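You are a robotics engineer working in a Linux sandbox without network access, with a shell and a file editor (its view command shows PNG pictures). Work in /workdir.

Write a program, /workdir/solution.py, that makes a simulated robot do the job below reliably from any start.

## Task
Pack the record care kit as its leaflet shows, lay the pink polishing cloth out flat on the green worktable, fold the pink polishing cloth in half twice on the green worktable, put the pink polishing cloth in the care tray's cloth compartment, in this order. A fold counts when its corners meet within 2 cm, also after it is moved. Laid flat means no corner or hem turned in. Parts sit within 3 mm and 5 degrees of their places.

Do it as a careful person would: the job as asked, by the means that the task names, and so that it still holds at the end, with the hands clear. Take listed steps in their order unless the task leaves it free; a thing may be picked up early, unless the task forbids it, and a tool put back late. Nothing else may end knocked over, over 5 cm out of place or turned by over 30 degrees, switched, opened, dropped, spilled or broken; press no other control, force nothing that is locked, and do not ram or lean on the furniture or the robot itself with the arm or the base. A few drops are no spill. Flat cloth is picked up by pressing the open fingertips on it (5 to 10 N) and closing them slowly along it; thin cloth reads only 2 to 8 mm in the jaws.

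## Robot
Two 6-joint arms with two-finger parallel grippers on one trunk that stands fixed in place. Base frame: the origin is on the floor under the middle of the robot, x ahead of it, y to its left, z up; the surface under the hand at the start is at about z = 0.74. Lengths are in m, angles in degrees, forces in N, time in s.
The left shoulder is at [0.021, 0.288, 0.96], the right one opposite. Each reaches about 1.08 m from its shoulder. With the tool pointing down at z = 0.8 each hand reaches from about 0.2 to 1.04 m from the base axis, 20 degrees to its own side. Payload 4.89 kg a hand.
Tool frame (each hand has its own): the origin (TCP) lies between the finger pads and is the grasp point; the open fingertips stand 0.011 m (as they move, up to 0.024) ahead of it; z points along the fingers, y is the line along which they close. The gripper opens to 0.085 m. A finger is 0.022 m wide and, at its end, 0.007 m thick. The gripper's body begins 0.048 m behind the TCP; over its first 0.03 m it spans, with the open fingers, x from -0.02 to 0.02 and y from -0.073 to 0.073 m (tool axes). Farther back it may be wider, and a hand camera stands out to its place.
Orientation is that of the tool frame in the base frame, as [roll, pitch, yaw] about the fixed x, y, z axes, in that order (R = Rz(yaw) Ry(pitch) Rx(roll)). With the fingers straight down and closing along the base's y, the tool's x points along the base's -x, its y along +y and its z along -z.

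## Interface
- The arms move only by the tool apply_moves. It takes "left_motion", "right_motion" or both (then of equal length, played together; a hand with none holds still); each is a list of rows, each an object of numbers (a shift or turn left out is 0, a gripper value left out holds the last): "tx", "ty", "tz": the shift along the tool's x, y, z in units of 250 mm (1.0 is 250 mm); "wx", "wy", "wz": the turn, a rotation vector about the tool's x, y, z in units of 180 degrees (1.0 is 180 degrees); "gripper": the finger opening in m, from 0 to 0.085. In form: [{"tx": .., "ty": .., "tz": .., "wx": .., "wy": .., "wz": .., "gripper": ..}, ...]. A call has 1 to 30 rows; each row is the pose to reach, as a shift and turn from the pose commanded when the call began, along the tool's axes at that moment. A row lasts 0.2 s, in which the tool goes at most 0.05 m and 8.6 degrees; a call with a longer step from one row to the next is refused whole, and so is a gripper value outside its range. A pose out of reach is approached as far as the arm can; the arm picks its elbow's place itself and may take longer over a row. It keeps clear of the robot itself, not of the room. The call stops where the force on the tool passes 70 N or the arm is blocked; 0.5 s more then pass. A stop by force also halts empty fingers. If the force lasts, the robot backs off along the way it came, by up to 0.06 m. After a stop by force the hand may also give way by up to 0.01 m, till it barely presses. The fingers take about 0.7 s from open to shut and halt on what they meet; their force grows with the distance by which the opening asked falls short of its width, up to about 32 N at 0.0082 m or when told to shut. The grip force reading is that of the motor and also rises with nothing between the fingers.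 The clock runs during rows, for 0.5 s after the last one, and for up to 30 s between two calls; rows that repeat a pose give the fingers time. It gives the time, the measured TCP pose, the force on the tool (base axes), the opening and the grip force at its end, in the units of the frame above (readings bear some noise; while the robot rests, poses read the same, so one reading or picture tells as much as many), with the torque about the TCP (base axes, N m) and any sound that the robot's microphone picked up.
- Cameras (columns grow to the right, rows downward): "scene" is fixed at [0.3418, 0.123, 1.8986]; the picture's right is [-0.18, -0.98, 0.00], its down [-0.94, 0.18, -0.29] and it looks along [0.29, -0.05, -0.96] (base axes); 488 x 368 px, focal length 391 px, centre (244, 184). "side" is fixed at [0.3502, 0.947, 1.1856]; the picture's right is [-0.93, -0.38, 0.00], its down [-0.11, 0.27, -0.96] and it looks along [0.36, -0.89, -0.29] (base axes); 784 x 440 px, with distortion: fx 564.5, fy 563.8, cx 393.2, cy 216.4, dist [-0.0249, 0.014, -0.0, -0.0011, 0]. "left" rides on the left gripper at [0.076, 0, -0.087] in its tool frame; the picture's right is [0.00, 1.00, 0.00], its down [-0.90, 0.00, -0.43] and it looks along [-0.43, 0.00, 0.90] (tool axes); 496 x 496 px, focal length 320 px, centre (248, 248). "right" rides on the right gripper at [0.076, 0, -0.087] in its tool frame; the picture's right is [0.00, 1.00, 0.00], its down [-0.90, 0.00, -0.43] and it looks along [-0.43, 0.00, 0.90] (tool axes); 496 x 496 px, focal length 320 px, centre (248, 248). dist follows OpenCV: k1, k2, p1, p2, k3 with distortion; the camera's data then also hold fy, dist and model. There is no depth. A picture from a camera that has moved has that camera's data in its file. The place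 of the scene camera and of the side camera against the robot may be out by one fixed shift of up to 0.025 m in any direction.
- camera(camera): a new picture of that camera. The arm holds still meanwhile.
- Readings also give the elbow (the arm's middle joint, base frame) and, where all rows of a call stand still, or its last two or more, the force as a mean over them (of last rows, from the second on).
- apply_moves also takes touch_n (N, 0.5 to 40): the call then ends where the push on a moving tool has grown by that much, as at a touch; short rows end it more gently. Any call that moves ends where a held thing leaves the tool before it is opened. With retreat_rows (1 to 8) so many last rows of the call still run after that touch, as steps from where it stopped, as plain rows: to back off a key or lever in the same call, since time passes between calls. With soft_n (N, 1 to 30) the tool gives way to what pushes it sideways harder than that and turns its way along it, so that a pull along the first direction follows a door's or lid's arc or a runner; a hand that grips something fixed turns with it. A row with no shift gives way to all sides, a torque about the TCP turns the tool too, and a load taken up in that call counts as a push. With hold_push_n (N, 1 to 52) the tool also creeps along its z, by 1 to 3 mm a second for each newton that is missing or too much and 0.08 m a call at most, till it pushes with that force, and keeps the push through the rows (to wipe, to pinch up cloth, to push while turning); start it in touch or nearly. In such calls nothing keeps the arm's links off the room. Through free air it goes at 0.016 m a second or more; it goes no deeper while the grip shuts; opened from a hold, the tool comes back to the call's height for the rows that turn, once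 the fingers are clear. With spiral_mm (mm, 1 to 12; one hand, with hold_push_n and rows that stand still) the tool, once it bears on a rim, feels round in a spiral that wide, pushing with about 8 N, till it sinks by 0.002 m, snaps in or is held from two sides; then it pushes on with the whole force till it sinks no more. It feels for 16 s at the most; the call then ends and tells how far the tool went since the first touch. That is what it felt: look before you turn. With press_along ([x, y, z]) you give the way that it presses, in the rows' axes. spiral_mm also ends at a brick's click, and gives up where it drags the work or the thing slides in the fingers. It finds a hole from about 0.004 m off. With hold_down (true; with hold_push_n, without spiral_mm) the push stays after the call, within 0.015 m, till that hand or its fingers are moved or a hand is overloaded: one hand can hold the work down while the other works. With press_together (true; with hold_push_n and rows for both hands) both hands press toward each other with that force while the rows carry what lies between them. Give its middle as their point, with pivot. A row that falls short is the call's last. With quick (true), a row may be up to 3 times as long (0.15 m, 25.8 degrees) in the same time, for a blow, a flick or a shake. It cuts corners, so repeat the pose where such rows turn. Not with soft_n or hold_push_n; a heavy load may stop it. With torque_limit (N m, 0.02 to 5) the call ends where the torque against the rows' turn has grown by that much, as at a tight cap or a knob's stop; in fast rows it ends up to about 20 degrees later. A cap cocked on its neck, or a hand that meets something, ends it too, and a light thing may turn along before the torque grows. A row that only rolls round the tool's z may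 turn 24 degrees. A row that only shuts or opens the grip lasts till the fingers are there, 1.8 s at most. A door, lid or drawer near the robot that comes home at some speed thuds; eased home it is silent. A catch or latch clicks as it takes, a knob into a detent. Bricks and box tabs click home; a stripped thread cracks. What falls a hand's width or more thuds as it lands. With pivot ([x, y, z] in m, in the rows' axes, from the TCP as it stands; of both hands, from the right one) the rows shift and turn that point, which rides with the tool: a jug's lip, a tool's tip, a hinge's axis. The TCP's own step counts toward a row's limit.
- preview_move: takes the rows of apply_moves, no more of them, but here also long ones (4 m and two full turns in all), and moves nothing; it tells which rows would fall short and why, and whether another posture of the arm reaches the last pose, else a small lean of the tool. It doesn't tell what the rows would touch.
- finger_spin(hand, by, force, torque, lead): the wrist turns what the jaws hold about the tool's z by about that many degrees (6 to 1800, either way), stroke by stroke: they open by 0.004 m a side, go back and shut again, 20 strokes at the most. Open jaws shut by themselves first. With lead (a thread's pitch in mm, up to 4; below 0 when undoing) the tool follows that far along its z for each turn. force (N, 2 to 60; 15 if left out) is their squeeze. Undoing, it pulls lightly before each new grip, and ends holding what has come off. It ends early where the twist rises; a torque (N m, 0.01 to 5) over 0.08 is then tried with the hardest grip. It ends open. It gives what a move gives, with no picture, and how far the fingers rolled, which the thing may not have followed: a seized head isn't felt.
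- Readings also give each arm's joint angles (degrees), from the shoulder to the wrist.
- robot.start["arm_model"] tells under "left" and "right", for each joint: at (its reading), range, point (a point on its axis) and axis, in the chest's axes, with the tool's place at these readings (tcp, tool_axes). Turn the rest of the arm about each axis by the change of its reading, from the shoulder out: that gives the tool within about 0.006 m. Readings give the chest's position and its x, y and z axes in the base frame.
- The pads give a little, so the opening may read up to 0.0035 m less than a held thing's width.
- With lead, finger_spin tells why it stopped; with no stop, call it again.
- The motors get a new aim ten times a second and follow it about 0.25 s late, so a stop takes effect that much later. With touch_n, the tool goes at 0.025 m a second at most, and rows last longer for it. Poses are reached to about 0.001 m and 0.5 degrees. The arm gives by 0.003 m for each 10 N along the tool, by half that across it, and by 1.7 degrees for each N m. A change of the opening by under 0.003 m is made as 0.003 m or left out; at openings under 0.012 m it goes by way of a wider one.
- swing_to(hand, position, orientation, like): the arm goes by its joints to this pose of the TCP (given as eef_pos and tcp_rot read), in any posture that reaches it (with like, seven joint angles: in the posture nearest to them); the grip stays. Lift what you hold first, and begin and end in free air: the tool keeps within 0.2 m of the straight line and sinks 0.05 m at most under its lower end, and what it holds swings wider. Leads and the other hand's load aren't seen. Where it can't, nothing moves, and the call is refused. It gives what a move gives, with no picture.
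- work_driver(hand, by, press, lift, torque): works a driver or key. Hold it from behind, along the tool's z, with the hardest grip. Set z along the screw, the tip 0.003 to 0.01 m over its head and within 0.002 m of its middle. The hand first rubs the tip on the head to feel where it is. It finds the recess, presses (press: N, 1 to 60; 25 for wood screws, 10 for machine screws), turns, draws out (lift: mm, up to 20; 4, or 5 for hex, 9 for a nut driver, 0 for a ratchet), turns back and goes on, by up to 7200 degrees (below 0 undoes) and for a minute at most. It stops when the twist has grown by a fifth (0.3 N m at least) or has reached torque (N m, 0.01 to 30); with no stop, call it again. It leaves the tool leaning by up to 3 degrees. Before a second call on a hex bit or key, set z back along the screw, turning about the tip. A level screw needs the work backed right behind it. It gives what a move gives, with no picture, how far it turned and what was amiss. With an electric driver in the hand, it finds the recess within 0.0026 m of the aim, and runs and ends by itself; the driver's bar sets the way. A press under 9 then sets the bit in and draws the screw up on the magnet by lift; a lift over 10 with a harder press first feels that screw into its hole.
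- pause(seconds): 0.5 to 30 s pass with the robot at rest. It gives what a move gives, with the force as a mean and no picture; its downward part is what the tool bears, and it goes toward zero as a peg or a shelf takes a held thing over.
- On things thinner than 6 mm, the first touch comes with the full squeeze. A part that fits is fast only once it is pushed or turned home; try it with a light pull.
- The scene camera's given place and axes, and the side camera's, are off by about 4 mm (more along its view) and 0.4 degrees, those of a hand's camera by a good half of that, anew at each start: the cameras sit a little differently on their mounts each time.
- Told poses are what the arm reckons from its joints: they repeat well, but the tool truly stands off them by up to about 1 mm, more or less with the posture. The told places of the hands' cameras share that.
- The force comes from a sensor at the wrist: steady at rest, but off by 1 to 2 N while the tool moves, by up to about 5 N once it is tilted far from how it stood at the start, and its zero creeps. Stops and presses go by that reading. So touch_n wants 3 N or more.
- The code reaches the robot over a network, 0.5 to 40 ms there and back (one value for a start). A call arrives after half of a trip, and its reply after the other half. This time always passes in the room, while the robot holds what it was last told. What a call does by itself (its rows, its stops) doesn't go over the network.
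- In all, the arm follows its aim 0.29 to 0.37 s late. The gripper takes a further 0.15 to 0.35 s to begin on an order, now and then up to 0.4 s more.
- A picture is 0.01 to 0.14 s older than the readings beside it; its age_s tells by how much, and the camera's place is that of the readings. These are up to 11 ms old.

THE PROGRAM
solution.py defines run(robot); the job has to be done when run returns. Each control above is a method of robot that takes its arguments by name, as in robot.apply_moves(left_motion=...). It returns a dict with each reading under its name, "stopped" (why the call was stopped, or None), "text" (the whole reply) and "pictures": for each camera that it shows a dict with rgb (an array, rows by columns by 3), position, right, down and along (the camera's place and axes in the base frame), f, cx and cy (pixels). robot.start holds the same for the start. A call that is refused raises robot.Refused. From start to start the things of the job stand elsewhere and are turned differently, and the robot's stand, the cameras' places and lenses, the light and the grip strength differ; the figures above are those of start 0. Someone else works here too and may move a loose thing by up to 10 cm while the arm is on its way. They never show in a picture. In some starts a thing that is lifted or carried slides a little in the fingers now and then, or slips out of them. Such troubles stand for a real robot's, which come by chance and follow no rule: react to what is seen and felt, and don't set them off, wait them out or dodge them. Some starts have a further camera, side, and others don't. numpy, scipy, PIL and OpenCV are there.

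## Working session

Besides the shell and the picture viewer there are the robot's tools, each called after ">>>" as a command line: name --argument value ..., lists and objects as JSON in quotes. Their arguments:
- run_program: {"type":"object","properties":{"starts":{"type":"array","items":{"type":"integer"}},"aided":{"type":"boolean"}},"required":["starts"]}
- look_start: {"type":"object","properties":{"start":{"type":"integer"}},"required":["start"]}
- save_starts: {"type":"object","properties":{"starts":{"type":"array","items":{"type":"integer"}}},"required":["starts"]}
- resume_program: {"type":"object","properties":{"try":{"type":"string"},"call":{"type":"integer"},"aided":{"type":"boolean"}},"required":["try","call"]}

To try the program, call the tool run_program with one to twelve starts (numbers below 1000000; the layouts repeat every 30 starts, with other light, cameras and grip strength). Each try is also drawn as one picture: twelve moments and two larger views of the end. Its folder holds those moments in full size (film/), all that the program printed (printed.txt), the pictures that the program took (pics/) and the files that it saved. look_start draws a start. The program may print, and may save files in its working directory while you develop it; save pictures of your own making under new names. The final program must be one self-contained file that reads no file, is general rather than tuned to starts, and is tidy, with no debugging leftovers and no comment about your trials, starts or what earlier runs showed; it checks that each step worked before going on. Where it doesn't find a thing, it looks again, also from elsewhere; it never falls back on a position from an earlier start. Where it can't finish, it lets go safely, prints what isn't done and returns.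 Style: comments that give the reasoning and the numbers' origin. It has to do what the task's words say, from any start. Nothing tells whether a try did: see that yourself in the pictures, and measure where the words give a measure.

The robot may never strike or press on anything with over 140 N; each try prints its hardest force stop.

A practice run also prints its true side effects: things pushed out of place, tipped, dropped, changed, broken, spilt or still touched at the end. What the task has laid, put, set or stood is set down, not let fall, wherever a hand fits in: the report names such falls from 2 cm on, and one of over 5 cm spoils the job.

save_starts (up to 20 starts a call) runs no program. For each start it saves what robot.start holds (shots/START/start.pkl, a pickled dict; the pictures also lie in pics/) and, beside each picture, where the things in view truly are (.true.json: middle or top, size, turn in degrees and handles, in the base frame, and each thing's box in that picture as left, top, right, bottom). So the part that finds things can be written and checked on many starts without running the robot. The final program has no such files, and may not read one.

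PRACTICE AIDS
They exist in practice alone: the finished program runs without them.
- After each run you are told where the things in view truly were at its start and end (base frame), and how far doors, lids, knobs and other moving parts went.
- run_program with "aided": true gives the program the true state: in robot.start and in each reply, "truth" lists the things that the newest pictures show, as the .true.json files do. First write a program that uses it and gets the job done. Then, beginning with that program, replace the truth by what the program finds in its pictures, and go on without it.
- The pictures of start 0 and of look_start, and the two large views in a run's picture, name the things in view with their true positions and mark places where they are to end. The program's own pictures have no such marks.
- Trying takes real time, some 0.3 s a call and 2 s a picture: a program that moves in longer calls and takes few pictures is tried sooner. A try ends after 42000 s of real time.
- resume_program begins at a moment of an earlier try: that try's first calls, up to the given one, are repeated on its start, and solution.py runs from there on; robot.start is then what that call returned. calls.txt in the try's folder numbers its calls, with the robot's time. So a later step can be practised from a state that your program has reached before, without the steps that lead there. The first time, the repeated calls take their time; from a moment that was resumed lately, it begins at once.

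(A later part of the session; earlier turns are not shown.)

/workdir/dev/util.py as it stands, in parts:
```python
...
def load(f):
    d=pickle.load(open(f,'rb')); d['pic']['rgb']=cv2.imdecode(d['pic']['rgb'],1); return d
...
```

```bash
cd /workdir; cat src/66_fold.py dev/c0.py
```

```text
# ------------------------------------------------------------------------------------------------
# Folding and stowing the cloth
# ------------------------------------------------------------------------------------------------

FOLD_OPENINGS = (0.036, 0.048, 0.060)
FOLD_TRIES = 5


def lies_folded(cloth, long_side):
    """Whether the outline is that of a neat fold, half the cloth's side wide and that long.

    Layers that miss each other by some length add half of it across the fold and all of it along.
    """
    spans = np.array([cloth.span(cloth.axis(way)) for way in (AHEAD, LEFT)])
    excess = np.sort(spans) - [CLOTH_SIDE / 2, long_side]
    return excess.min() > -0.02 and excess.max() < 0.010 and cloth.area > 0.85 * spans.prod()


class Folder(Flattener):
    """Folds the flat cloth twice and lays it into the tray."""

    def fold_once(self, cloth):
        """Lift the cloth by the middles of its side hems and lay it down again, doubled.

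        Its halves hang alike from there, so their corners meet without being aimed at.
        """
        outs = {hand: cloth.axis(side) for hand, side in SIDES.items()}
        laid = self.take(**{hand: self.pinches(hand, bearing(-out), [(cloth.edge(out) - 0.010 * out, opening)
                                                                    for opening in FOLD_OPENINGS])
                            for hand, out in outs.items()})
        if laid:
            apart, start = dist(*map(self.tip, HANDS)), self.spot + 0.06 * AHEAD
            raised = {hand: [shifted(self.arms.aim[hand], 0.12 * UP),
                             self.reaching(hand, level(start + side * apart / 2, TABLE_Z + 0.135), bearing(-side))]
                      for hand, side in SIDES.items()}
            laid = self.arms.move(step=0.03, settle=4, **raised) and self.drape(HANDS, -AHEAD, 0.115, 0.045, lean=30)
            self.place = start - 0.10 * AHEAD
        self.tried = [self.tip(hand)[:2] for hand in HANDS]
        self.let_go(*HANDS)
        return laid

    def scoop(self, hand, edge, out, yaw):
        """A pinch across an edge, rolled by 10 degrees so that only the outer finger bears on the table.

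        That finger starts 5 mm outside and sweeps up the edges of all layers.
        """
        return self.pinches(hand, yaw, [(edge - 0.018 * out, 0.046)], roll=10 * out)

    def swing_over(self, start, end, turn, shares):
        """Poses on an arc from the pose `start` till the fingertips are at `end`, tipping over by `turn`."""
        shift, poses = end - tip_of(start), []
        for share in shares:
            frame = pose(np.zeros(3), spin(level(left_of(shift)), turn * share) @ start[:3, :3])
            point = tip_of(start) + shift * (1 - np.cos(np.pi * share)) / 2 + 0.08 * np.sin(np.pi * share) * UP
            poses.append(shifted(frame, point - tip_of(frame)))
        return poses

    def fold_twice(self, cloth, out):
        """Scoop up the end of the doubled cloth that faces that way, and carry it over to the other end."""
        out = cloth.axis(out)
        edge, target = cloth.edge(out), cloth.edge(-out)
        if not self.take(10.0, left=self.scoop("left", edge, out, wrap(bearing(out) + 90, 180))):
            self.let_go("left")
            return False
        start, end = self.arms.aim["left"], level(target + 0.010 * out, TABLE_Z + 0.010)
        turn = next((turn for turn in (45, 30) if self.is_clear("left", *self.swing_over(start, end, turn, [1]), 0.025)), 15)
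        arc = self.swing_over(start, end, turn, np.arange(13) / 12)
        carried = self.arms.move(left=arc[1:7], settle=1) and self.holds("left")
        # Halfway over, pink where the end lay means that the lower layer has stayed behind.
        view = self.bench.look("left")
        patch = [edge - out * back + left_of(out) * aside for back in (0.012, 0.02) for aside in np.arange(-0.05, 0.051, 0.005)]
        pixels = view.project(np.insert(patch, 2, TABLE_Z, axis=1))
        self.stayed = (view.sample(pink_in(view).astype(np.float32), pixels).sum(), view.sees(pixels).sum())
        carried = carried and self.stayed[0] < 3
        if carried:
            carried = self.arms.move(left=arc[7:]) and self.holds("left")
            self.place = (3 * target + edge) / 4
        elif self.holds("left"):
            self.arms.move(left=arc[5::-1])
        self.let_go("left")
        return carried

    def stow(self, cloth, out):
        """Take the folded cloth by its last fold, which faces that way, and lay it into its compartment."""
        out = cloth.axis(out)
        edge, tray = cloth.edge(out), self.bench.tray
        bay = apply(tray, [CLOTH_BAY[0], 0, 0])[:2]
        way = tray[:2, 1] * np.sign(tray[:2, 1] @ -AHEAD)
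        turn = wrap(bearing(way) - bearing(out))
        choices = [(hand, yaw) for hand in ("right", "left") if self.is_clear(hand, with_tip(level(bay, SAFE_Z)), 0.0)
                   for yaw in self.yaws_for(hand, edge, wrap(bearing(out) + 90, 180), bay, turn)
                   if self.scoop(hand, edge, out, yaw)
                   and self.is_clear(hand, with_tip(level(bay + 0.055 * way, POCKET_FLOOR + 0.010), yaw + turn), 0.022)]
        if not choices:
            raise GiveUp("no hand can bring the folded cloth to its compartment")
        hand, yaw = choices[0]
        laid = self.take(10.0, **{hand: self.scoop(hand, edge, out, yaw)})
        if laid:
            # The fold rises on an arc about the open edges, so that these don't slide on one another.
            path = [self.reaching(hand, level(edge - back * out, TABLE_Z + z), yaw)
                    for back, z in ((0.03, 0.06), (0.07, 0.11), (0.10, 0.19))]
            start = bay - way * (CLOTH_BAY[1][1] / 2 - 0.012)
            path += [self.reaching(hand, level(start, z), yaw + turn) for z in (TABLE_Z + 0.19, POCKET_FLOOR + 0.15)]
            laid = (self.arms.move(step=0.03, settle=4, **{hand: path})
                    and self.drape([hand], way, 0.115, 0.018, ground=POCKET_FLOOR, low=0.010))
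            self.place = self.tip(hand)[:2] - 0.06 * way
        self.let_go(hand)
        return laid

    def fold(self, cloth):
        """Fold the flat cloth twice; returns its outline and the way its last fold faces, or None."""
        for _ in range(3):
            self.fold_once(cloth)
            cloth = self.see()
            if not lies_flat(cloth):
                break
        # An end where the lower layer lies back can't be scooped; it then sticks out at the other one.
        for out in (-LEFT, LEFT, -LEFT, LEFT):
            if not lies_folded(cloth, CLOTH_SIDE):
                return None
            self.fold_twice(cloth, out)
            cloth = self.see(z=TABLE_Z + 0.004)
            if lies_folded(cloth, CLOTH_SIDE / 2):
                return cloth, out
        return None

    def put_away(self, cloth, out):
        """Stow the folded cloth, and tell whether it then lies in its compartment, still folded."""
        for _ in range(3):
            self.bench.track_tray([self.view_of(self.bench.tray[:2, 3], 0.36)])
            laid = self.stow(cloth, out)
            cloth = self.see((0.30, 0.40), POCKET_FLOOR + 0.004) if laid else self.see(z=TABLE_Z + 0.004)
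            if laid or not lies_folded(cloth, CLOTH_SIDE / 2):
                break
        inside = outside(CLOTH_BAY[1], apply(inverse(self.bench.tray), np.insert(cloth.points, 2, 0, axis=1))
                         - [CLOTH_BAY[0], 0, 0]).max() < 0.002
        return inside and lies_folded(cloth, CLOTH_SIDE / 2)

    def finish(self):
        """Lay flat, fold and stow; whatever goes amiss on the way, the cloth is laid flat again."""
        self.survey()
        for _ in range(FOLD_TRIES):
            folded = self.fold(self.lay_flat())
            if folded and self.put_away(*folded):
                return
        raise GiveUp("the cloth does not lie neatly folded in its compartment")


def truth(tag):
    t = TRUTH.get('pink polishing cloth')
    if not t: return np.zeros((4, 3))
    C = np.array(t['own_corners']); d = lambda i, j: '%.0f' % (1000 * dist(C[i], C[j]))
    log('CLOTH', tag, *['%.0f,%.0f,%.0f' % tuple((c - [0, 0, TABLE_Z]) * 1000) for c in C], 'open', t['lies_open'], 'top %.0f' % (1000 * (t['top_z'] - TABLE_Z)), 'd', d(0, 1), d(1, 2), d(2, 3), d(3, 0), 'x', d(0, 2), d(1, 3)); LAST[:] = C; return C
LAST = np.zeros((4, 3))
def who(tip):
    d = dist(LAST[:, :2], tip); return '*%d' % d.argmin() if d.min() < 0.015 else '-'
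_see = ClothHands.see
def see(self, *a, **k):
    o = _see(self, *a, **k); C = truth('see'); q = o.quad()
    log('  OUT sides', (dist(q, np.roll(q, -1, 0)) * 1000).round(), 'span', *['%.0f' % (1000 * o.span(o.axis(w))) for w in (AHEAD, LEFT)], 'area %.3f' % (o.area / CLOTH_SIDE ** 2), o.real.all(), *['%.0f,%.0f:%.2f%s' % (*c.tip * 1000, c.chance, who(c.tip)) for c in sorted(o.corners(), key=lambda c: -c.chance)[:5]])
    return o
ClothHands.see = see
_lg = ClothHands.let_go
def lg(self, *hands, **kw):
    SPY[0].camera('scene'); truth('letgo'); _lg(self, *hands, **kw)
ClothHands.let_go = lg
_dr = ClothHands.drape
def dr(self, hands, *a, **kw):
    SPY[0].camera('side' if 'side' in SPY[0].start.get('pictures', {'side': 1}) else 'scene'); truth('hanging')
    log('  GRIP', *['%s:%s/%.0f' % (h[0], dist(LAST, self.tip(h)).argmin(), 1000 * dist(LAST, self.tip(h)).min()) for h in hands], '%.0f' % (1000 * dist(*map(self.tip, HANDS))), a[0])
    return _dr(self, hands, *a, **kw)
ClothHands.drape = dr
_pi = ClothHands.pinch
def pi(self, pinches, force):
    _pi(self, pinches, force)
    log('  PINCH', *['%s %.0f,%.0f g%.0f lean%.0f -> %.1f;' % (h[0], *tip_of(p.frame)[:2] * 1000, p.opening * 1000, angle_between(p.frame[:3, 2], -UP), 1000 * self.arms.gap(h)) for h, p in pinches.items()])
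ClothHands.pinch = pi
_su = ClothHands.survey
def su(self):
    _su(self); log('SPOT', self.spot, self.far_x, TRUTH.get('green worktable', {}).get('top'))
ClothHands.survey = su
_ft = Folder.fold_twice
def ft(self, *a):
    r = _ft(self, *a); log('  STAYED', getattr(self, 'stayed', None)); return r
Folder.fold_twice = ft
trace(Flattener, 'spread', 'pull', 'draw', 'lay_flat', enter=True); trace(Folder, 'fold_once', 'fold_twice', 'stow', 'put_away', enter=True); trace(ClothHands, 'take', 'drape')

def prepare(robot):
    """Stock, the two parts left of the board, survey."""
    r = Spy(robot); SPY.append(r); bench = Bench(r)
    bench.take_stock(); _pickle.dump((bench.mount, bench.tray), open('mount.pkl', 'wb'))
    if not _os.environ.get('NOPACK'):
        packer = Packer(bench)
        for part in [p for p in KIT if TN[p.name].startswith(('silver', 'blue'))]:
            for k in range(1, 5):
                if part not in bench.packed and (part not in bench.loose or part.middle(bench.loose[part])[1] > bench.tray[1, 3] + 0.12 or k > 1): packer.pack(part, k)
    f = Folder(bench); f.survey(); return r, f
def variant(n, salt=0):
    import zlib
    return zlib.crc32(repr((salt, SPY[0].start['pictures']['scene']['rgb'][::40, ::40].sum())).encode()) % n
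def guarded(body):
    def run(robot):
        try: body(*prepare(robot)); log('DONE')
        except GiveUp as e: log('GIVEUP', e)
        except Exception:
            import traceback; log('CRASH', traceback.format_exc())
        SPY[0].camera('scene'); truth('end')
    return run
def cheat():
    """Corner chances and pairs from the truth."""
    def worth(self, c): return (1.0 if dist(LAST[:, :2], c.tip).min() < 0.009 else 0.3 if who(c.tip) != '-' else 0.05) * c.chance * 0.4 ** sum(dist(c.tip, p) < 0.04 for p in self.tried)
    Flattener.worth = worth
    old = Flattener.pairs
    def pairs(self, cloth, corners):
        odd = lambda a, b: (dist(LAST[:, :2], a.tip).argmin() - dist(LAST[:, :2], b.tip).argmin()) % 2
        return sorted([(w * (1 if odd(a, b) else 0.05), a, b) for w, a, b in old(self, cloth, corners)], key=lambda e: -e[0])
    Flattener.pairs = pairs
```

```bash
cd /workdir; cat dev/cl.sh dev/cs.py; cat dev/e2.py; ls runs | tail -30
```

```text
#!/bin/bash
# cl.sh RUN [from,to] [width]: the cloth story
grep -E "^SPOT|^CLOTH (see|end)|OUT|^> (spread|pull|fold|stow|draw)|^< drape.*False|^< (lay_flat|put_away)|PINCH|GRIP|^DONE|STAYED|GIVEUP|CRASH|Error|OVERS|stopped" /workdir/runs/$1/log.txt | sed -n '/^SPOT/,$p' | grep -v "'touch_n': 3" | sed "s/real [0-9/]* //; s/ the commanded pose.*//; s/('[lr]'.*//; s/{left,right},{left,right},//; s/^CLOTH //" | cut -c1-${3:-170} | sed -n "${2:-1,60}p"
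"""cs.py: all 'see' results of runs, straightened, with true corners.  cs.py cols first last RUN..."""
import sys,re,runpy,pickle; from util import *
G=runpy.run_path('/workdir/solution.py'); G=G['run'].__globals__
def sees(run):
    out=[];pic=None;L=open(f'/workdir/runs/{run}/log.txt').read().split('\n')
    try: mount=pickle.load(open(f'/workdir/runs/{run}/mount.pkl','rb'))[0]
    except Exception: mount={}
    for i,l in enumerate(L):
        m=re.search(r'pic v(\d+) (left|right)',l)
        if m: pic=int(m[1])
        if l.startswith('CLOTH see'):
            C=np.array([[float(x) for x in c.split(',')] for c in l.split()[2:6]])/1000
            act=next((x for x in L[i+1:] if x.startswith(('> ','FLAT','CLOTH see'))),'')
            out.append(dict(run=run,pic=pic,C=C,open=float(l.split()[7]),act=act,mount=mount))
    return out
def view(e):
    d=load(f"/workdir/runs/{e['run']}/v{e['pic']:03d}.pkl"); return G['View'](d['pic'],e['mount'].get(d['camera'],np.eye(4)),d['last'].get(d['camera']+'_finger_gap',.085))
def top(e,size=0.36,cell=0.0012,marks=True):
    V=view(e); o=G['Outline'].find(V); mid=o.middle if o else e['C'][:,:2].mean(0); P=G['Plan'](mid-size/2,mid+size/2,cell)
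    im=np.ascontiguousarray(P.straighten(V,V.rgb,.742)[0][::-1,::-1].clip(0,255).astype('u1')); n=P.shape[0]
    px=lambda p:tuple(int(v) for v in (n-1-P.index(p))[::-1])
    if marks:
        for k,c in enumerate(e['C']): cv2.putText(im,str(k),px(c[:2]),0,.4,(255,255,255) if c[2]<.004 else (0,255,255),1); cv2.circle(im,px(c[:2]),1,(255,255,255),-1)
    return im,px,V,o
if __name__=='__main__':
    cols,a,b=map(int,sys.argv[1:4]); ims=[];lab=[]
    for run in sys.argv[4:]:
        S=sees(run)
        for k in range(a,b+1):
            if k<len(S): ims.append(top(S[k])[0]); lab.append(f"{run[9:]}#{k} {S[k]['open']} {S[k]['act'][2:9]}")
            elif b-a+1==cols: ims.append(np.zeros((10,10,3),'u1')); lab.append('')
    sheet(ims,cols,labels=lab)
cheat()
ASTRIDE = (0.013, 0.060)
Flattener.pinches_for = lambda self, hand, corner, yaw: self.pinches(hand, yaw, [(corner.tip - d * corner.out, o) for d, o in (ASTRIDE, (0.018, 0.070))],
    ground=max(map(self.ground_at, [corner.tip - 0.016 * corner.out + side * left_of(corner.out) for side in (-0.035, 0.035)])))
def finger(self, hand, point, way, lean=0.0, z=0.003):
    yaw = min(bearing(way) + np.array([90, -90]), key=lambda y: abs(wrap(y - self.arms.slack_yaw(hand, point))))
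    return self.reaching(hand, level(point, TABLE_Z + z), yaw, lean * way)
def above(frames, h): return {k: shifted(f, h * UP) for k, f in frames.items()}
def stroke(self, hold, start, end, force):
    way = unit(end - start); wiper = 'left' if way[1] > 0 else 'right'; holder = OTHER[wiper]
    frames = {holder: finger(self, holder, hold, -way, 8.0), wiper: finger(self, wiper, start, way)}
    if min(self.tip(h)[2] for h in HANDS) > TABLE_Z + 0.09:
        self.arms.travel(**{h: shifted(frames[h], level(0.08 * SIDES[h], 0.14)) for h in HANDS})
    ok = self.arms.travel(grip={h: 0.0 for h in HANDS}, **above(frames, 0.05)) and self.arms.move(**above(frames, 0.004))
    if not ok: log('  SHORT'); self.arms.move(**above(self.arms.aim, 0.05)); return
    self.arms.play({holder: [self.arms.aim[holder]] * 3}, hold_push_n=12.0, hold_down=True)
    n = int(dist(start, end) / 0.012) + 1
    self.arms.play({wiper: [self.arms.aim[wiper]] * 3 + [shifted(self.arms.aim[wiper], level(end - start) * k / n) for k in range(1, n + 1)]}, hold_push_n=force)
    self.arms.move(**above(self.arms.aim, 0.05))
def roll_out(self, point, way, length):
    hand = 'left' if point[1] > self.place[1] else 'right'
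    frame = finger(self, hand, point, way, z=0.005); self.rise(); self.aside(OTHER[hand])
    self.arms.travel(grip={hand: 0.0}, **{hand: shifted(frame, 0.10 * UP)}); self.arms.move(**{hand: shifted(frame, 0.004 * UP)})
    n = int(length / 0.010) + 1
    self.arms.play({hand: [self.arms.aim[hand]] * 3 + [shifted(self.arms.aim[hand], level(way) * length * k / n) for k in range(1, n + 1)]}, hold_push_n=6.0)
    self.arms.move(**{hand: shifted(self.arms.aim[hand], 0.05 * UP)})
Flattener.stroke, Flattener.roll_out = stroke, roll_out; trace(Flattener, 'stroke', 'roll_out', enter=True)
SPREADS = [0]; _sp = Flattener.spread
def sp(self, *a): SPREADS[0] += 1; return _sp(self, *a)
Flattener.spread = sp
FLATTEN_ROUNDS = 5
def lies_flat(cloth): return SPREADS[0] > 0 and cloth.area > 0.76 * CLOTH_SIDE ** 2
def iron(f, cloth):
    quad = cloth.quad(); middle = quad.mean(0); force = (3.0, 5.0)[variant(2, 1)]; log('  VAR force', force)
    for k in (0, 2, 1, 3):
        u = unit(quad[k] - middle)
        f.stroke(middle - 0.065 * u, middle + 0.065 * u, middle + 0.20 * u, force); SPY[0].camera('scene'); truth('stroke')
    return f.see()
def body(r, f):
    cloth = iron(f, f.lay_flat())
    for k in range(3):
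        depth = [dist(cloth.points, c[:2]).min() for c in LAST]; log('  DEPTH', np.round(depth, 3))
        if max(depth) < 0.006: break
        for c, d in zip(LAST.copy(), depth):
            if d >= 0.006:
                near = cloth.points[dist(cloth.points, c[:2]) < d + 0.003]; e = near[dist(near, cloth.points.mean(0)).argmax()]; way = unit(c[:2] - e)
                if way @ unit(cloth.middle - e) < 0.3: way = unit(cloth.middle - e)
                f.roll_out(e + 0.009 * way, way, 2 * d + 0.015)
        cloth = f.see()
    if k: iron(f, cloth)
run = guarded(body)
035_start26
035_start28
035_start6
035_start7
035_start8
036_start0
036_start1
036_start12
036_start13
036_start16
036_start2
036_start23
036_start26
036_start28
036_start5
036_start6
036_start7
037_start0
037_start10
037_start13
037_start16
037_start2
037_start21
037_start23
037_start3
037_start4
037_start7
037_start8
037_start9
mock
```

```bash
cd /workdir; for d in runs/037*; do echo $d; ls $d | head -20; done 2>/dev/null | head -40
```

```text
runs/037_start0
calls.txt
film
film.png
held009.pkl
held013.pkl
log.txt
mount.pkl
pics
printed.txt
solution.py
v001.pkl
v002.pkl
v003.pkl
v004.pkl
v005.pkl
v006.pkl
v007.pkl
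v008.pkl
v009.pkl
v010.pkl
runs/037_start10
calls.txt
film
film.png
held009.pkl
held013.pkl
log.txt
mount.pkl
pics
printed.txt
solution.py
v001.pkl
v002.pkl
v003.pkl
v004.pkl
v005.pkl
v006.pkl
v007.pkl
v008.pkl
```

```bash
cd /workdir; for s in 0 2 3 4 7 8 9 10 13 16 21 23; do echo "== $s"; grep -E "^CLOTH (see|stroke)|^> (spread|pull|roll)|DEPTH|SHORT" runs/037_start$s/log.txt | sed -E 's/^CLOTH (see|stroke) .* open ([0-9.]+) top ([0-9]+).*/\1:\2\/\3/; s/^> ([a-z_]+).*/\1/; s/  DEPTH/D/' | tr '\n' ' '; echo; done; tail -5 runs/037_start0/printed.txt; python -c "
import json;d=json.load(open('/workdir/shots/0/pics/000_scene.true.json'))
for t in (d if isinstance(d,list) else d.get('things',d)):
    if 'cloth' in str(t).lower(): print(t)"
```

```text
== 0
see:0.26/53 spread see:0.62/30 spread see:0.9/20 stroke:0.57/65   SHORT stroke:0.62/35 stroke:0.82/17 stroke:0.91/18 see:0.91/18 D [0.003 0.001 0.004 0.005] 
== 2
see:0.3/61 pull see:0.83/23 spread see:0.99/9 stroke:0.51/51   SHORT stroke:0.71/43 stroke:0.94/13 stroke:0.93/11 see:0.93/11 D [0.003 0.    0.002 0.003] 
== 3
see:0.32/61 pull see:0.75/27 spread see:0.97/18 stroke:0.77/56 stroke:0.52/54   SHORT stroke:0.58/44 stroke:0.69/28 see:0.69/28 D [0.003 0.002 0.001 0.002] 
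== 4
see:0.36/64 pull see:0.86/39 spread see:0.97/13 stroke:0.68/59 stroke:0.86/35 stroke:0.87/30 stroke:0.87/30 see:0.87/30 D [0.003 0.003 0.003 0.001] 
== 7
see:0.28/50 pull see:0.79/27 spread see:0.98/16 stroke:0.95/7 stroke:0.93/8 stroke:0.67/80 stroke:0.54/73 see:0.36/49 D [0.002 0.    0.002 0.002] 
== 8
see:0.33/57 pull see:0.75/36 spread see:0.97/14 stroke:0.95/8 stroke:0.96/8 stroke:0.57/63 stroke:0.53/70 see:0.34/70 D [0.    0.001 0.05  0.009] roll_out roll_out see:0.3/71 D [0.    0.001 0.045 0.003] roll_out see:0.3/70 D [0.001 0.001 0.03  0.008] roll_out roll_out see:0.29/73   SHORT stroke:0.29/71   SHORT stroke:0.31/75   SHORT stroke:0.31/75   SHORT stroke:0.32/70 see:0.32/70 
== 9
see:0.31/62 pull see:0.82/21 spread see:0.91/12 stroke:0.58/54 stroke:0.65/56   SHORT stroke:0.77/32 stroke:0.8/21 see:0.8/21 D [0.001 0.001 0.008 0.004] roll_out see:0.83/28 D [0.002 0.001 0.002 0.005] stroke:0.53/65   SHORT stroke:0.68/38 stroke:0.67/27 stroke:0.69/24 see:0.69/24 
== 10
see:0.25/56 pull see:0.4/40 pull see:0.28/53 pull see:0.38/44 spread see:0.87/31 stroke:0.75/55 stroke:0.68/59   SHORT stroke:0.59/39 stroke:0.47/37 see:0.47/37 D [0.003 0.001 0.009 0.003] roll_out see:0.47/37 D [0.002 0.001 0.009 0.002] roll_out see:0.47/37 D [0.002 0.001 0.009 0.005] roll_out see:0.47/38 stroke:0.74/29 stroke:0.46/77   SHORT stroke:0.5/49 stroke:0.55/51 see:0.55/51 
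== 13
see:0.33/59 spread see:0.94/26 stroke:0.91/12 stroke:0.92/10 stroke:0.74/74 stroke:0.54/71 see:0.36/33 D [0.02  0.02  0.004 0.037] roll_out roll_out roll_out see:0.37/25 D [0.015 0.031 0.005 0.038] roll_out roll_out roll_out see:0.37/28 D [0.01  0.016 0.006 0.04 ] roll_out roll_out roll_out see:0.39/25   SHORT stroke:0.39/25   SHORT stroke:0.39/25   SHORT stroke:0.39/25   SHORT stroke:0.39/25 see:0.39/25 
== 16
see:0.28/61 pull see:0.62/39 spread see:0.88/32 stroke:0.86/32 stroke:0.85/16 stroke:0.89/17 stroke:0.87/17 see:0.87/17 D [0.006 0.001 0.005 0.002] 
== 21
see:0.31/64 pull see:0.98/10 spread see:0.99/17 stroke:0.53/58   SHORT stroke:0.64/40 stroke:0.65/36 stroke:0.66/39 see:0.66/39 D [0.003 0.003 0.002 0.   ] 
== 23
see:0.3/67 pull see:0.77/24 spread see:0.9/27 stroke:0.51/56   SHORT stroke:0.72/34 stroke:0.8/31 stroke:0.87/25 see:0.87/25 D [0.001 0.002 0.001 0.003] 
{'name': 'pink polishing cloth', 'centre': [0.774, 0.306, 0.758], 'corners': [[0.692, 0.246, 0.753], [0.762, 0.194, 0.747], [0.841, 0.379, 0.745], [0.811, 0.411, 0.741]], 'top_z': 0.793, 'own_corners': [[0.811, 0.411, 0.741], [0.788, 0.335, 0.741], [0.833, 0.23, 0.741], [0.701, 0.235, 0.772]], 'lies_open': 0.26, 'box': [131, 155, 197, 197]}
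{'name': "care tray's cloth compartment", 'top': [0.677, -0.079, 0.755], 'size': [0.164, 0.176], 'yaw': -90.0}
```

```bash
cd /workdir; ls dev; cat dev/shim.py dev/trace.py; cat src/50_bench.py
```

```text
base0.py
base1.py
build.sh
c0.py
c1.py
cf.py
cg.py
ch.py
cl.sh
colstat.py
coltab.py
crop.py
cs.py
cx.py
e1.py
e2.py
e3.py
e4.py
e5.py
e6.py
e7.py
e8.py
g1.py
g10.py
g11.py
g2.py
g3.py
g4.py
g5.py
g6.py
g7.py
g8.py
g9.py
hang.py
ins.py
left.py
lg.sh
lib.py
log.txt
m1.py
mock.py
mock2.py
mont.py
mounts.pkl
ov.py
ov2.py
p1.py
p2.py
prof.py
res.sh
s1.py
sh.py
shim.py
trace.py
tray_fit.py
util.py
v1.py
x1.py
x10.py
x11.py
x12.py
x2.py
x3.py
x4.py
x5.py
x6.py
x7.py
x8.py
x9.py
zs.py

# ---- development shim (not part of the final program)
import time as _time, pickle as _pickle, os as _os
np.set_printoptions(precision=4, suppress=True, linewidth=220)
_log = open('log.txt', 'w', buffering=1)
def log(*a): print(*a, file=_log)
TRUTH = {}
class Spy:
    """Wraps the robot: logs calls, keeps the truth, saves pictures with their data."""
    def __init__(s, robot):
        s._r = robot; s.Refused = robot.Refused; s.n = 0; s.t0 = _time.time(); s.tag = ''
        s.start = dict(robot.start); s.note(robot.start); s.last = s.start; s.calls = 0
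        if 'left_eef_pos' not in s.start:
            s.start.update(robot.pause(seconds=0.5))
        if 'arm_model' not in s.start:
            s.start['arm_model'] = {'left': {'point': [[0.06, 0.42, 0]]}, 'right': {'point': [[0.06, -0.42, 0]]}}
        s.meta = []
    def note(s, r):
        for t in r.get('truth', []) or []: TRUTH[t['name']] = t
    def camera(s, camera):
        r = s._r.camera(camera=camera); s.note(r); s.calls += 1
        p = r['pictures'][camera]; s.n += 1
        _pickle.dump(dict(pic={k: (cv2.imencode('.png', v)[1] if k == 'rgb' else v) for k, v in p.items()}, camera=camera, truth=r.get('truth'), all=dict(TRUTH), tag=s.tag,
                          last={k: v for k, v in s.last.items() if k not in ('pictures', 'truth', 'text')}), open('v%03d.pkl' % s.n, 'wb'))
        log(' [%d] pic v%03d' % (s.calls, s.n), camera, s.tag)
        return r
    def preview_move(s, **kw):
        r = s._r.preview_move(**kw); s.calls += 1
        if any('fall short' in k for k in r): log(' [%d] preview' % s.calls, r['text'].replace('\n', ' | ')[:300])
        return r
    def __getattr__(s, name):
        f = getattr(s._r, name)
        def call(**kw):
            t0 = _time.time(); r = f(**kw); s.last = r; s.calls += 1
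            hs = [h for h in HANDS if h + '_motion' in kw] or HANDS
            n = len(kw.get(hs[0] + '_motion', []))
            log(' [%d]' % s.calls, name[:5], n, {k: v for k, v in kw.items() if 'motion' not in k} or '', 'real %.0f/%.0f' % (_time.time() - t0, _time.time() - s.t0), 't', r.get('time'), r['stopped'] or '',
                *[(h[0], r[h + '_eef_pos'], r[h + '_tcp_rot'], r[h + '_ft_force'], r[h + '_finger_gap']) for h in hs],
                *[l for l in r['text'].split('\n') if not l.startswith(('time', 'left', 'right', 'chest', 'truth'))])
            return r
        return call

def _short(x):
    if isinstance(x, Part): return x.name
    if isinstance(x, np.ndarray): return ('T%s/%.0f' % (x[:3, 3].round(4), angle_between(x[:3, 2], UP))) if x.shape == (4, 4) else str(x.round(3)) if x.size < 9 else 'arr'
    if isinstance(x, (tuple, list)): return '(' + ','.join(map(_short, x[:6])) + ')'
    if isinstance(x, dict): return '{' + ','.join(_short(k) for k in x) + '}'
    if isinstance(x, (float, np.floating)): return '%.4g' % x
    if isinstance(x, (bool, np.bool_, int, str, type(None), np.integer)): return str(x)
    return '.'
SPY = []
def trace(owner, *names, enter=False):
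    for name in names:
        def wrap_(f, name=name):
            def g(*a, **k):
                args = ','.join(s for s in map(_short, a) if s != '.')
                if enter:
                    log('>', name, args)
                    if SPY: old, SPY[0].tag = SPY[0].tag, name + ':' + args[:24]
                r = f(*a, **k)
                if enter and SPY: SPY[0].tag = old
                log('<', name, args[:40] if enter else args[:120], '->', _short(r)); return r
            return g
        if owner is None: globals()[name] = wrap_(globals()[name])
        else: setattr(owner, name, wrap_(getattr(owner, name)))
TN = dict(zip([p.name for p in KIT], ['green bubble level', 'walnut record brush', 'purple stylus gel pot', 'black stylus scale', 'silver record weight', 'red stylus box', 'yellow stylus brush', 'orange cleaner bottle', 'blue cleaner bottle', 'brass spindle adapter']))
def report_parts():
    t = TRUTH.get('record care tray')
    if not t: return
    T = pose([*t['centre'][:2], 0], spin(UP, t['yaw'])); bad = []
    for p in KIT:
        q = TRUTH.get(TN[p.name])
        if q and (dist(p.middle(T @ p.pocket), q['centre']) > 0.003 or q['tilt'] > 4): bad.append((p.name, q['centre'], q['tilt']))
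    log('RESULT parts not seated:', bad)
# ------------------------------------------------------------------------------------------------
# What is known of the bench
# ------------------------------------------------------------------------------------------------

SAFE_Z = 0.89                       # the TCP's height at which shut fingers pass over the tall bottle
PARKED = {"left": tool([0.40, 0.60, 1.05]), "right": tool([0.42, -0.45, 1.05])}
TRAY_MET = 0.35                     # a true fit meets about 0.7 of the tray's borders, a false one under 0.2


def overlook(point, height, yaw=0.0, lean=12.0):
    """A tool pose whose camera is that high over the table and has the point clear of the fingers."""
    frame = tool(np.zeros(3), yaw, lean * toward(yaw))
    eye = np.array([*(np.asarray(point)[:2] - 0.03 * height * toward(yaw)), TABLE_Z + height])
    return shifted(frame, eye - apply(frame, CAMERA_IN_TOOL[:3, 3]))


@functools.lru_cache(maxsize=None)
def hand_points(opening):
    """Points over the gripper, its camera and the wrist, for clearance checks; the first 60 are on a fingertip."""
    weights = np.array([np.prod(np.where(list(itertools.product((0, 1), repeat=3)), mix, 1 - np.array(mix)), 1)
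                        for mix in itertools.product((0, 0.33, 0.67, 1), (0, 0.25, 0.5, 0.75, 1), (0, 0.5, 1))])
    camera = [(x, y, z) for z in (-0.072, -0.125) for x in (0.04, 0.10) for y in (-0.028, 0.028)]
    wrist = [(x, y, z) for z in (-0.16, -0.30) for x in (-0.06, 0.06) for y in (-0.06, 0.06)]
    return np.vstack([weights @ block for block in [*hand_blocks(opening), np.array(camera), np.array(wrist)]])


class Bench:
    """The tray and the parts as last seen, and the cameras that see them."""

    def __init__(self, robot):
        self.robot = robot
        self.arms = Arms(robot)
        self.mount = {hand: np.eye(4) for hand in HANDS}
        self.tray = None
        self.loose = {}             # part -> frame
        self.packed = []
        self.wide_views = []

    def look(self, hand):
        picture = self.robot.camera(camera=hand)["pictures"][hand]
        return View(picture, self.mount[hand], self.arms.gap(hand))

    def view_from(self, hand, frame):
        """Go there over the top of everything, and take a picture."""
        here = self.arms.aim[hand]
        way = [at_height(here, SAFE_Z)] if here[2, 3] < SAFE_Z - 0.005 else []
        self.arms.travel(**{hand: way + [frame]})
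        return self.look(hand)

    def places(self):
        return {**self.loose, **{part: self.tray @ part.pocket for part in self.packed}}

    def clearance(self, points, but=None):
        """The least distance of these points from the parts and the tray."""
        local = apply(inverse(self.tray), points)
        foam, cloth = (outside(size, local - [x, 0, 0]) for x, size in (FOAM_BAY, CLOTH_BAY))
        walls = np.maximum(outside(TRAY_SIZE, local), -np.minimum(foam, cloth))
        least = min(block_distance(across, local[:, 2] - top).min()
                    for across, top in ((walls, TRAY_TOP), (foam, FOAM_TOP), (cloth, POCKET_FLOOR)))
        for part, frame in self.places().items():
            near = points[dist(points, part.middle(frame)) < np.hypot(part.radius, part.height / 2) + 0.03]
            if part is not but and len(near):
                least = min(least, part.distance(apply(inverse(frame), near)).min())
        return least

    def without_parts(self, view, extra=()):
        """A copy of the view in which the known parts block the sight."""
        other = copy.copy(view)
        other.clear = view.clear.copy()
        for part, frame in [*self.places().items(), *extra]:
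            other.hide(apply(frame, part.edge))
        return other

    def track_tray(self, views, held=()):
        """Bring the tray's place up to date, searching if it has been moved; False if it isn't to be seen."""
        def fit_from(frame):
            self.tray = frame
            return refine_tray(frame, [self.without_parts(view, held) for view in views], self.packed)[::2]

        before = self.tray
        fits = [] if before is None else [fit_from(before)]
        if not fits or fits[0][1] < 1.5 * TRAY_MET:
            fits.append(fit_from(search_tray(views, self.packed, before)))
        frame, met = max(fits, key=lambda fit: fit[1])
        # In deep shade few borders are met; then it does if the search comes out at the old place.
        seen = met > TRAY_MET or (before is not None and dist(fits[1][0][:3, 3], before[:3, 3]) < 0.003)
        self.tray = frame if seen else before
        return seen

    def calibrate(self, hand, far_views):
        """A hand camera sits some millimetres off its told place, more than the pockets' 1 mm of play.

        Seen from three sides, the tray gives its own place and the camera's seat together.
        """
        for _ in range(3):
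            middle = apply(self.tray, [FOAM_BAY[0], 0, 0])[:2]
            slack = self.arms.slack_yaw(hand, middle)
            views = [self.view_from(hand, tool([*(middle + 0.04 * toward(slack + yaw)), z], slack + yaw))
                     for yaw, z in ((-100, 0.90), (5, 0.95), (110, 0.89))]
            frame, mount, met = refine_tray(self.tray, views + far_views, self.packed, mount=self.mount[hand])
            if min(refine_tray(frame, [view], self.packed, reaches=(2,))[2] for view in views) > TRAY_MET:
                self.tray, self.mount[hand] = frame, mount
                return
            # The views disagree, so the tray was moved meanwhile.
            for view in views + far_views:
                view.frame = view.told @ self.mount[hand]
            far_views = [self.view_from(hand, overlook(middle, 0.42))]
            self.track_tray(far_views)
        raise GiveUp("the tray could not be measured")

    def overview(self, round_number=0):
        """Views of the right half of the table from high up; each further round stands elsewhere."""
        offset = 0.07 * toward(137 * round_number) * (round_number > 0)
        middle = np.array([0.53, -0.20]) if self.tray is None else self.tray[:2, 3] - [0.08, 0]
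        spots = [middle + offset + [0, y] for y in (-0.14, 0.03, 0.20, 0.37)[:3 + (round_number > 0)]]
        spots.sort(key=lambda spot: spot[1] * np.sign(middle[1] - self.arms.aim["right"][1, 3] + 1e-6))
        self.wide_views = [self.view_from("right", overlook(spot, 0.42)) for spot in spots]
        return self.wide_views

    def take_stock(self):
        """Find the tray, calibrate the right camera on it and find the parts."""
        self.arms.travel(grip={hand: WIDE_OPEN for hand in HANDS}, left=PARKED["left"],
                         right=overlook([0.53, -0.34], 0.42))
        for round_number in range(4):
            views = self.overview(round_number)
            if self.track_tray(views):
                self.calibrate("right", views)
                self.loose = search_parts(KIT, views, self.tray, {})
                return
        raise GiveUp("the tray was not found")

    def recheck(self, views):
        """Drop what these views should show and don't, and look in them for what is missing."""
        for part, frame in list(self.loose.items()):
            shown = [view for view in views if view.sees(view.project(apply(frame, part.edge))).mean() > 0.8]
            if shown:
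                score, frame = slide(part, [frame], shown, square_of_shifts(0.004, 0.001))[0]
                if likeness(part, frame, shown)[0] < DOUBTFUL:
                    del self.loose[part]
        missing = [part for part in KIT if part not in self.places()]
        if missing:
            self.loose.update(search_parts(missing, views, self.tray, self.places()))

    def is_seated(self, part, views):
        """Whether the views show the part down in its pocket; one on the rim stands 10 mm higher."""
        home = self.tray @ part.pocket
        frame = refine(part.seated, home, views, (0, 1) if part.round else (0, 1, 5), (4, 3, 2))
        return (dist(frame[:3, 3], home[:3, 3]) < 0.0025 and turn_between(frame, home) < 4
                and likeness(part.seated, frame, views)[0] > DOUBTFUL)

    def hunt(self, part):
        """Search the table and the tray for a lost part, from new places each time."""
        for round_number in range(4):
            views = self.overview(round_number)
            self.track_tray(views)
            self.recheck(views)
            if part not in self.loose:
                self.loose.update(search_parts([part], views, self.tray, self.places(), on_tray=True))
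            if part in self.loose:
                return
        raise GiveUp(f"the {part.name} was not found")
```

```bash
cd /workdir; cat src/25_kit.py; grep -n "def hand_points" -A28 src/*.py | cut -d- -f3- ; grep -n "def backed_off\|def overlook" -A8 src/*.py | cut -d- -f3-; cat dev/mock2.py; grep -ln "resum" dev/*.py
```

```text
# ------------------------------------------------------------------------------------------------
# The kit
# ------------------------------------------------------------------------------------------------

# Heights in the tray. Its frame has z = 0 on the room's floor, and x along it toward the pockets.
POCKET_FLOOR, FOAM_TOP, TRAY_TOP = 0.755, 0.765, 0.773
POCKET_DEPTH = FOAM_TOP - POCKET_FLOOR
TRAY_SIZE = np.array([0.420, 0.190])
POCKET_PLAY = 0.002                 # a pocket is this much wider than its part


def outline(size, spacing):
    """Points round a circle (size: diameter) or a rectangle (length, width), and their outward normals."""
    if len(size) == 1:
        outward = toward(np.linspace(0, 360, max(6, round(np.pi * size[0] / spacing)), endpoint=False)).T
        return outward * size[0] / 2, outward
    points, normals = [], []
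    for outward in np.array([[1.0, 0], [0, 1], [-1, 0], [0, -1]]):
        count = max(2, round(abs(outward[::-1] @ size) / spacing))
        points.append((outward / 2 + outward[::-1] * ((np.arange(count)[:, None] + 0.5) / count - 0.5)) * size)
        normals.append(np.tile(outward, (count, 1)))
    return np.vstack(points), np.vstack(normals)


def outside(size, points):
    """How far points lie outside such an outline; negative within."""
    if len(size) == 1:
        return np.hypot(points[..., 0], points[..., 1]) - size[0] / 2
    return np.maximum(abs(points[..., 0]) - size[0] / 2, abs(points[..., 1]) - size[1] / 2)


def block_distance(across, above):
    """Distance from an upright block, given how far a point lies outside its outline and its height range."""
    return np.hypot(np.maximum(across, 0), np.maximum(above, 0)) + np.minimum(np.maximum(across, above), 0)


src/50_bench.py:18:def hand_points(opening):
    """Points over the gripper, its camera and the wrist, for clearance checks; the first 60 are on a fingertip."""
    weights = np.array([np.prod(np.where(list(itertools.product((0, 1), repeat=3)), mix, 1 - np.array(mix)), 1)
                        for mix in itertools.product((0, 0.33, 0.67, 1), (0, 0.25, 0.5, 0.75, 1), (0, 0.5, 1))])
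    camera = [(x, y, z) for z in (-0.072, -0.125) for x in (0.04, 0.10) for y in (-0.028, 0.028)]
    wrist = [(x, y, z) for z in (-0.16, -0.30) for x in (-0.06, 0.06) for y in (-0.06, 0.06)]
    return np.vstack([weights @ block for block in [*hand_blocks(opening), np.array(camera), np.array(wrist)]])


class Bench:
    """The tray and the parts as last seen, and the cameras that see them."""

    def __init__(self, robot):
        self.robot = robot
        self.arms = Arms(robot)
        self.mount = {hand: np.eye(4) for hand in HANDS}
        self.tray = None
        self.loose = {}             # part -> frame
        self.packed = []
        self.wide_views = []

    def look(self, hand):
        picture = self.robot.camera(camera=hand)["pictures"][hand]
        return View(picture, self.mount[hand], self.arms.gap(hand))

    def view_from(self, hand, frame):
        """Go there over the top of everything, and take a picture."""
        here = self.arms.aim[hand]
        way = [at_height(here, SAFE_Z)] if here[2, 3] < SAFE_Z - 0.005 else []
src/50_bench.py:10:def overlook(point, height, yaw=0.0, lean=12.0):
    """A tool pose whose camera is that high over the table and has the point clear of the fingers."""
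    frame = tool(np.zeros(3), yaw, lean * toward(yaw))
    eye = np.array([*(np.asarray(point)[:2] - 0.03 * height * toward(yaw)), TABLE_Z + height])
    return shifted(frame, eye - apply(frame, CAMERA_IN_TOOL[:3, 3]))


@functools.lru_cache(maxsize=None)
def hand_points(opening):

src/55_pack.py:13:def backed_off(frame, distance):
    return shifted(frame, -distance * frame[:3, 2])


def lean_of(rotation):
    """How far a tool's fingers point away from straight down."""
    return angle_between(rotation[:3, 2], -UP)


"""Dry run of the cloth code on drawn pictures: python dev/mock2.py [start]"""
import sys,os,runpy,numpy as np,cv2
sys.path.insert(0,'/workdir/dev'); from mock import *
n=int(sys.argv[1]) if len(sys.argv)>1 else 0; r=Robot(n); T={t['name']:t for t in r.truth}; os.makedirs('/tmp/mock',exist_ok=True); os.chdir('/tmp/mock')
G=runpy.run_path('/workdir/solution.py'); G=G['run'].__globals__
tx,ty=T['green worktable']['top'][:2]; C=np.array(T['pink polishing cloth']['own_corners'])[:,:2]
d=G['unit'](C[2]-C[3]); l=G['left_of'](d); a=C[3]; b=C[2]
shape=[np.array([a,a+.07*d-.0*l-.05*l, (a+b)/2-.04*l, b-.05*d-.05*l, b, b-.05*d+.05*l,(a+b)/2+.16*l,a+.05*d+.07*l])]
def cam(s,camera):
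    p=dict(s.start['pictures'].get(camera,s.start['pictures']['scene']))
    if camera in s.p:
        R=s.R[camera]; p.update(position=s.p[camera]+R@[.076,0,-.087],right=R[:,1],down=R@[-.903,0,-.43],along=R@[-.43,0,.903])
        V=G['View'](p); im=np.zeros((496,496,3),'u1')+90
        P=V.on_plane(np.dstack(np.meshgrid(np.arange(496),np.arange(496))),.74)
        im[(P[...,0]>tx-.32)&(P[...,0]<tx+.27)&(abs(P[...,1]-ty)<.69)]=(117,136,114); im[(P[...,0]>tx-.29)&(P[...,0]<tx+.06)&(abs(P[...,1]-ty)<.2)]=(168,148,123)
        cv2.fillPoly(im,[V.project(np.insert(shape[0],2,.742,axis=1)).clip(-3000,3000).round().astype('i4')],(135,60,80)); p['rgb']=im
    return dict(pictures={camera:p},truth=s.truth,stopped=None,text='')
Robot.camera=cam
def ts(self): self.tray=G['pose']([*T['record care tray']['centre'][:2],0],G['spin'](G['UP'],T['record care tray']['yaw']))
G['Bench'].take_stock=ts; G['Bench'].track_tray=lambda s,*a: True
sq=np.array([[-1,-1],[1,-1],[1,1],[-1,1.]])
def after(cls,name,f):
    g=getattr(cls,name)
    def h(self,*a,**k): x=g(self,*a,**k); shape[0]=f(self,*a); return x
    setattr(cls,name,h)
def pulled(s,c,*a):
    a=s.landing; d=G['unit'](C[2]-a); l=G['left_of'](d); b=a+.25*d
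    return np.array([a,a+.05*d-.05*l,b-.05*d-.05*l,b,b-.05*d+.05*l,(a+b)/2+.16*l,a+.05*d+.05*l])
F=G['Folder']; after(F,'pull',pulled); after(F,'spread',lambda s,*a:s.spot+sq*.128); after(F,'fold_once',lambda s,*a:s.place+sq*[.064,.128]); after(F,'stow',lambda s,*a:s.place+sq*.064); after(F,'fold_twice',lambda s,*a:s.place+sq*.064)
ST=[]; pl=G['Arms'].play
def play(self,tracks,*a,**k):
    for h,t in tracks.items():
        m=max(self.stretch(h,f) for f in t); ST.append(round(m,3))
        if m>.99: G['log']('OVERSTRETCH',h,m)
    return pl(self,tracks,*a,**k)
G['Arms'].play=play
so=F.swing_over
def so2(s,*a): shape[0]=s.spot+[-.05,.064]+sq*.064; return so(s,*a)
F.swing_over=so2
os.environ['NOPACK']='1'; G['run'](r); print(n,'sim time',round(r.t),'max stretch',max(ST))
```

```bash
cd /workdir; for s in 8 21; do echo == $s; grep -nE "^SPOT|^CLOTH see|^> (fold|spread|pull)|lay_flat" -B2 runs/035_start$s/log.txt | grep -E "SPOT|CLOTH see|^[0-9]+.> |lay_flat|pic v" | cut -c1-190 | head -24; done; head -5 runs/035_start8/calls.txt; wc -l runs/035_start8/calls.txt; grep -n "def hand_blocks" -A14 src/*.py | cut -d- -f3-
```

```text
== 8
390- [187] pic v052 left 
391:SPOT [0.58 0.2 ] 0.875 [0.62, -0.18, 0.74]
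392:> lay_flat 
394: [189] pic v053 left lay_flat:
395:CLOTH see 704,432,2 715,345,4 736,227,1 580,340,1 open 0.33 top 57 d 88 120 193 154 x 207 135
397:> pull ([0.582 0.341],[-0.893  0.451],101.3,0.657,0.675)
416: [202] pic v055 right lay_flat:
417:CLOTH see 501,308,1 615,370,1 694,131,1 456,80,3 open 0.71 top 39 d 130 252 243 232 x 262 331
419:> spread {left,right},{left,right},[1. 0.]
445: [221] pic v058 right lay_flat:
446:CLOTH see 472,353,1 720,333,1 704,82,5 451,96,1 open 0.98 top 10 d 249 252 253 258 x 357 359
448:< lay_flat  -> .
449:> fold_once 
472- [237] pic v061 right 
473:CLOTH see 591,329,1 592,328,2 592,71,6 592,71,1 open 0.52 top 8 d 2 257 5 258 x 258 257
475:> fold_twice [-0. -1.]
496- [253] pic v064 right 
497:CLOTH see 585,331,1 588,329,2 572,353,1 590,334,2 open 0.27 top 41 d 4 29 26 6 x 26 5
499:> lay_flat 
501: [255] pic v065 right lay_flat:
502:CLOTH see 585,331,1 588,329,2 572,353,1 590,334,2 open 0.27 top 41 d 4 29 26 6 x 26 5
504:> spread {left,right},{left,right},[-1. -0.]
531: [275] pic v068 right lay_flat:
532:CLOTH see 597,187,4 575,209,1 450,288,2 479,288,1 open 0.29 top 36 d 31 148 29 155 x 178 124
== 21
386- [187] pic v052 left 
387:SPOT [0.58 0.25] 0.9749999999999999 [0.72, -0.13, 0.74]
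388:> lay_flat 
390: [189] pic v053 left lay_flat:
391:CLOTH see 782,467,1 788,376,1 846,293,1 676,363,1 open 0.31 top 64 d 91 101 184 148 x 185 113
393:> pull ([0.676 0.361],[-0.942  0.336],98.49,0.6429,0.655)
412: [202] pic v055 right lay_flat:
413:CLOTH see 583,360,1 713,369,1 713,120,1 467,136,2 open 0.81 top 21 d 130 249 247 252 x 273 339
415:> spread {left,right},{left,right},[1. 0.]
441: [221] pic v058 right lay_flat:
442:CLOTH see 472,391,1 723,380,7 723,133,1 468,132,1 open 0.98 top 12 d 251 247 255 259 x 360 356
444:< lay_flat  -> .
445:> fold_once 
468- [237] pic v061 right 
469:CLOTH see 591,380,2 592,376,3 592,121,2 591,122,1 open 0.51 top 9 d 4 255 2 258 x 259 254
471:> fold_twice [-0. -1.]
490- [251] pic v064 right 
491:CLOTH see 592,382,2 593,377,3 555,305,11 581,125,7 open 0.46 top 32 d 5 82 182 257 x 86 252
493:> lay_flat 
495: [253] pic v065 right lay_flat:
496:CLOTH see 592,382,2 593,377,3 555,305,11 581,125,7 open 0.46 top 32 d 5 82 182 257 x 86 252
498:> spread {left,right},{left,right},[1. 0.]
524: [272] pic v068 right lay_flat:
525:CLOTH see 713,371,15 712,377,16 650,317,12 710,131,14 open 0.44 top 31 d 6 86 195 240 x 83 246
1 2.3 s apply_moves
2 3.4 s apply_moves
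3 3.4 s camera
4 4.9 s apply_moves
5 4.9 s camera
422 runs/035_start8/calls.txt
src/20_view.py:12:def hand_blocks(opening):
    """The gripper as convex blocks in its tool frame, each given by its eight corners.

    Pad and body sizes are those of the data sheet; the links between them thicken outward.
    """
    half, tip = opening / 2, fingertip(opening)
    knuckle = max(half + 0.031, 0.064)
    stations = [(tip, 0.011, half, half + 0.007), (tip - 0.018, 0.011, half, half + 0.009),
                (tip - 0.040, 0.015, half, half + 0.020), (-0.048, 0.020, 0.004, knuckle)]
    blocks = [[(x * width, side * y, z) for z, width, inner, outer in pair for x in (-1, 1) for y in (inner, outer)]
              for side in (-1, 1) for pair in zip(stations, stations[1:])]
    for xs, y, zs in (((-0.020, 0.020), knuckle, (-0.048, -0.078)), ((-0.040, 0.040), 0.060, (-0.078, -0.16))):
        blocks.append([(x, side * y, z) for z in zs for x in xs for side in (-1, 1)])
    return np.array(blocks)
```

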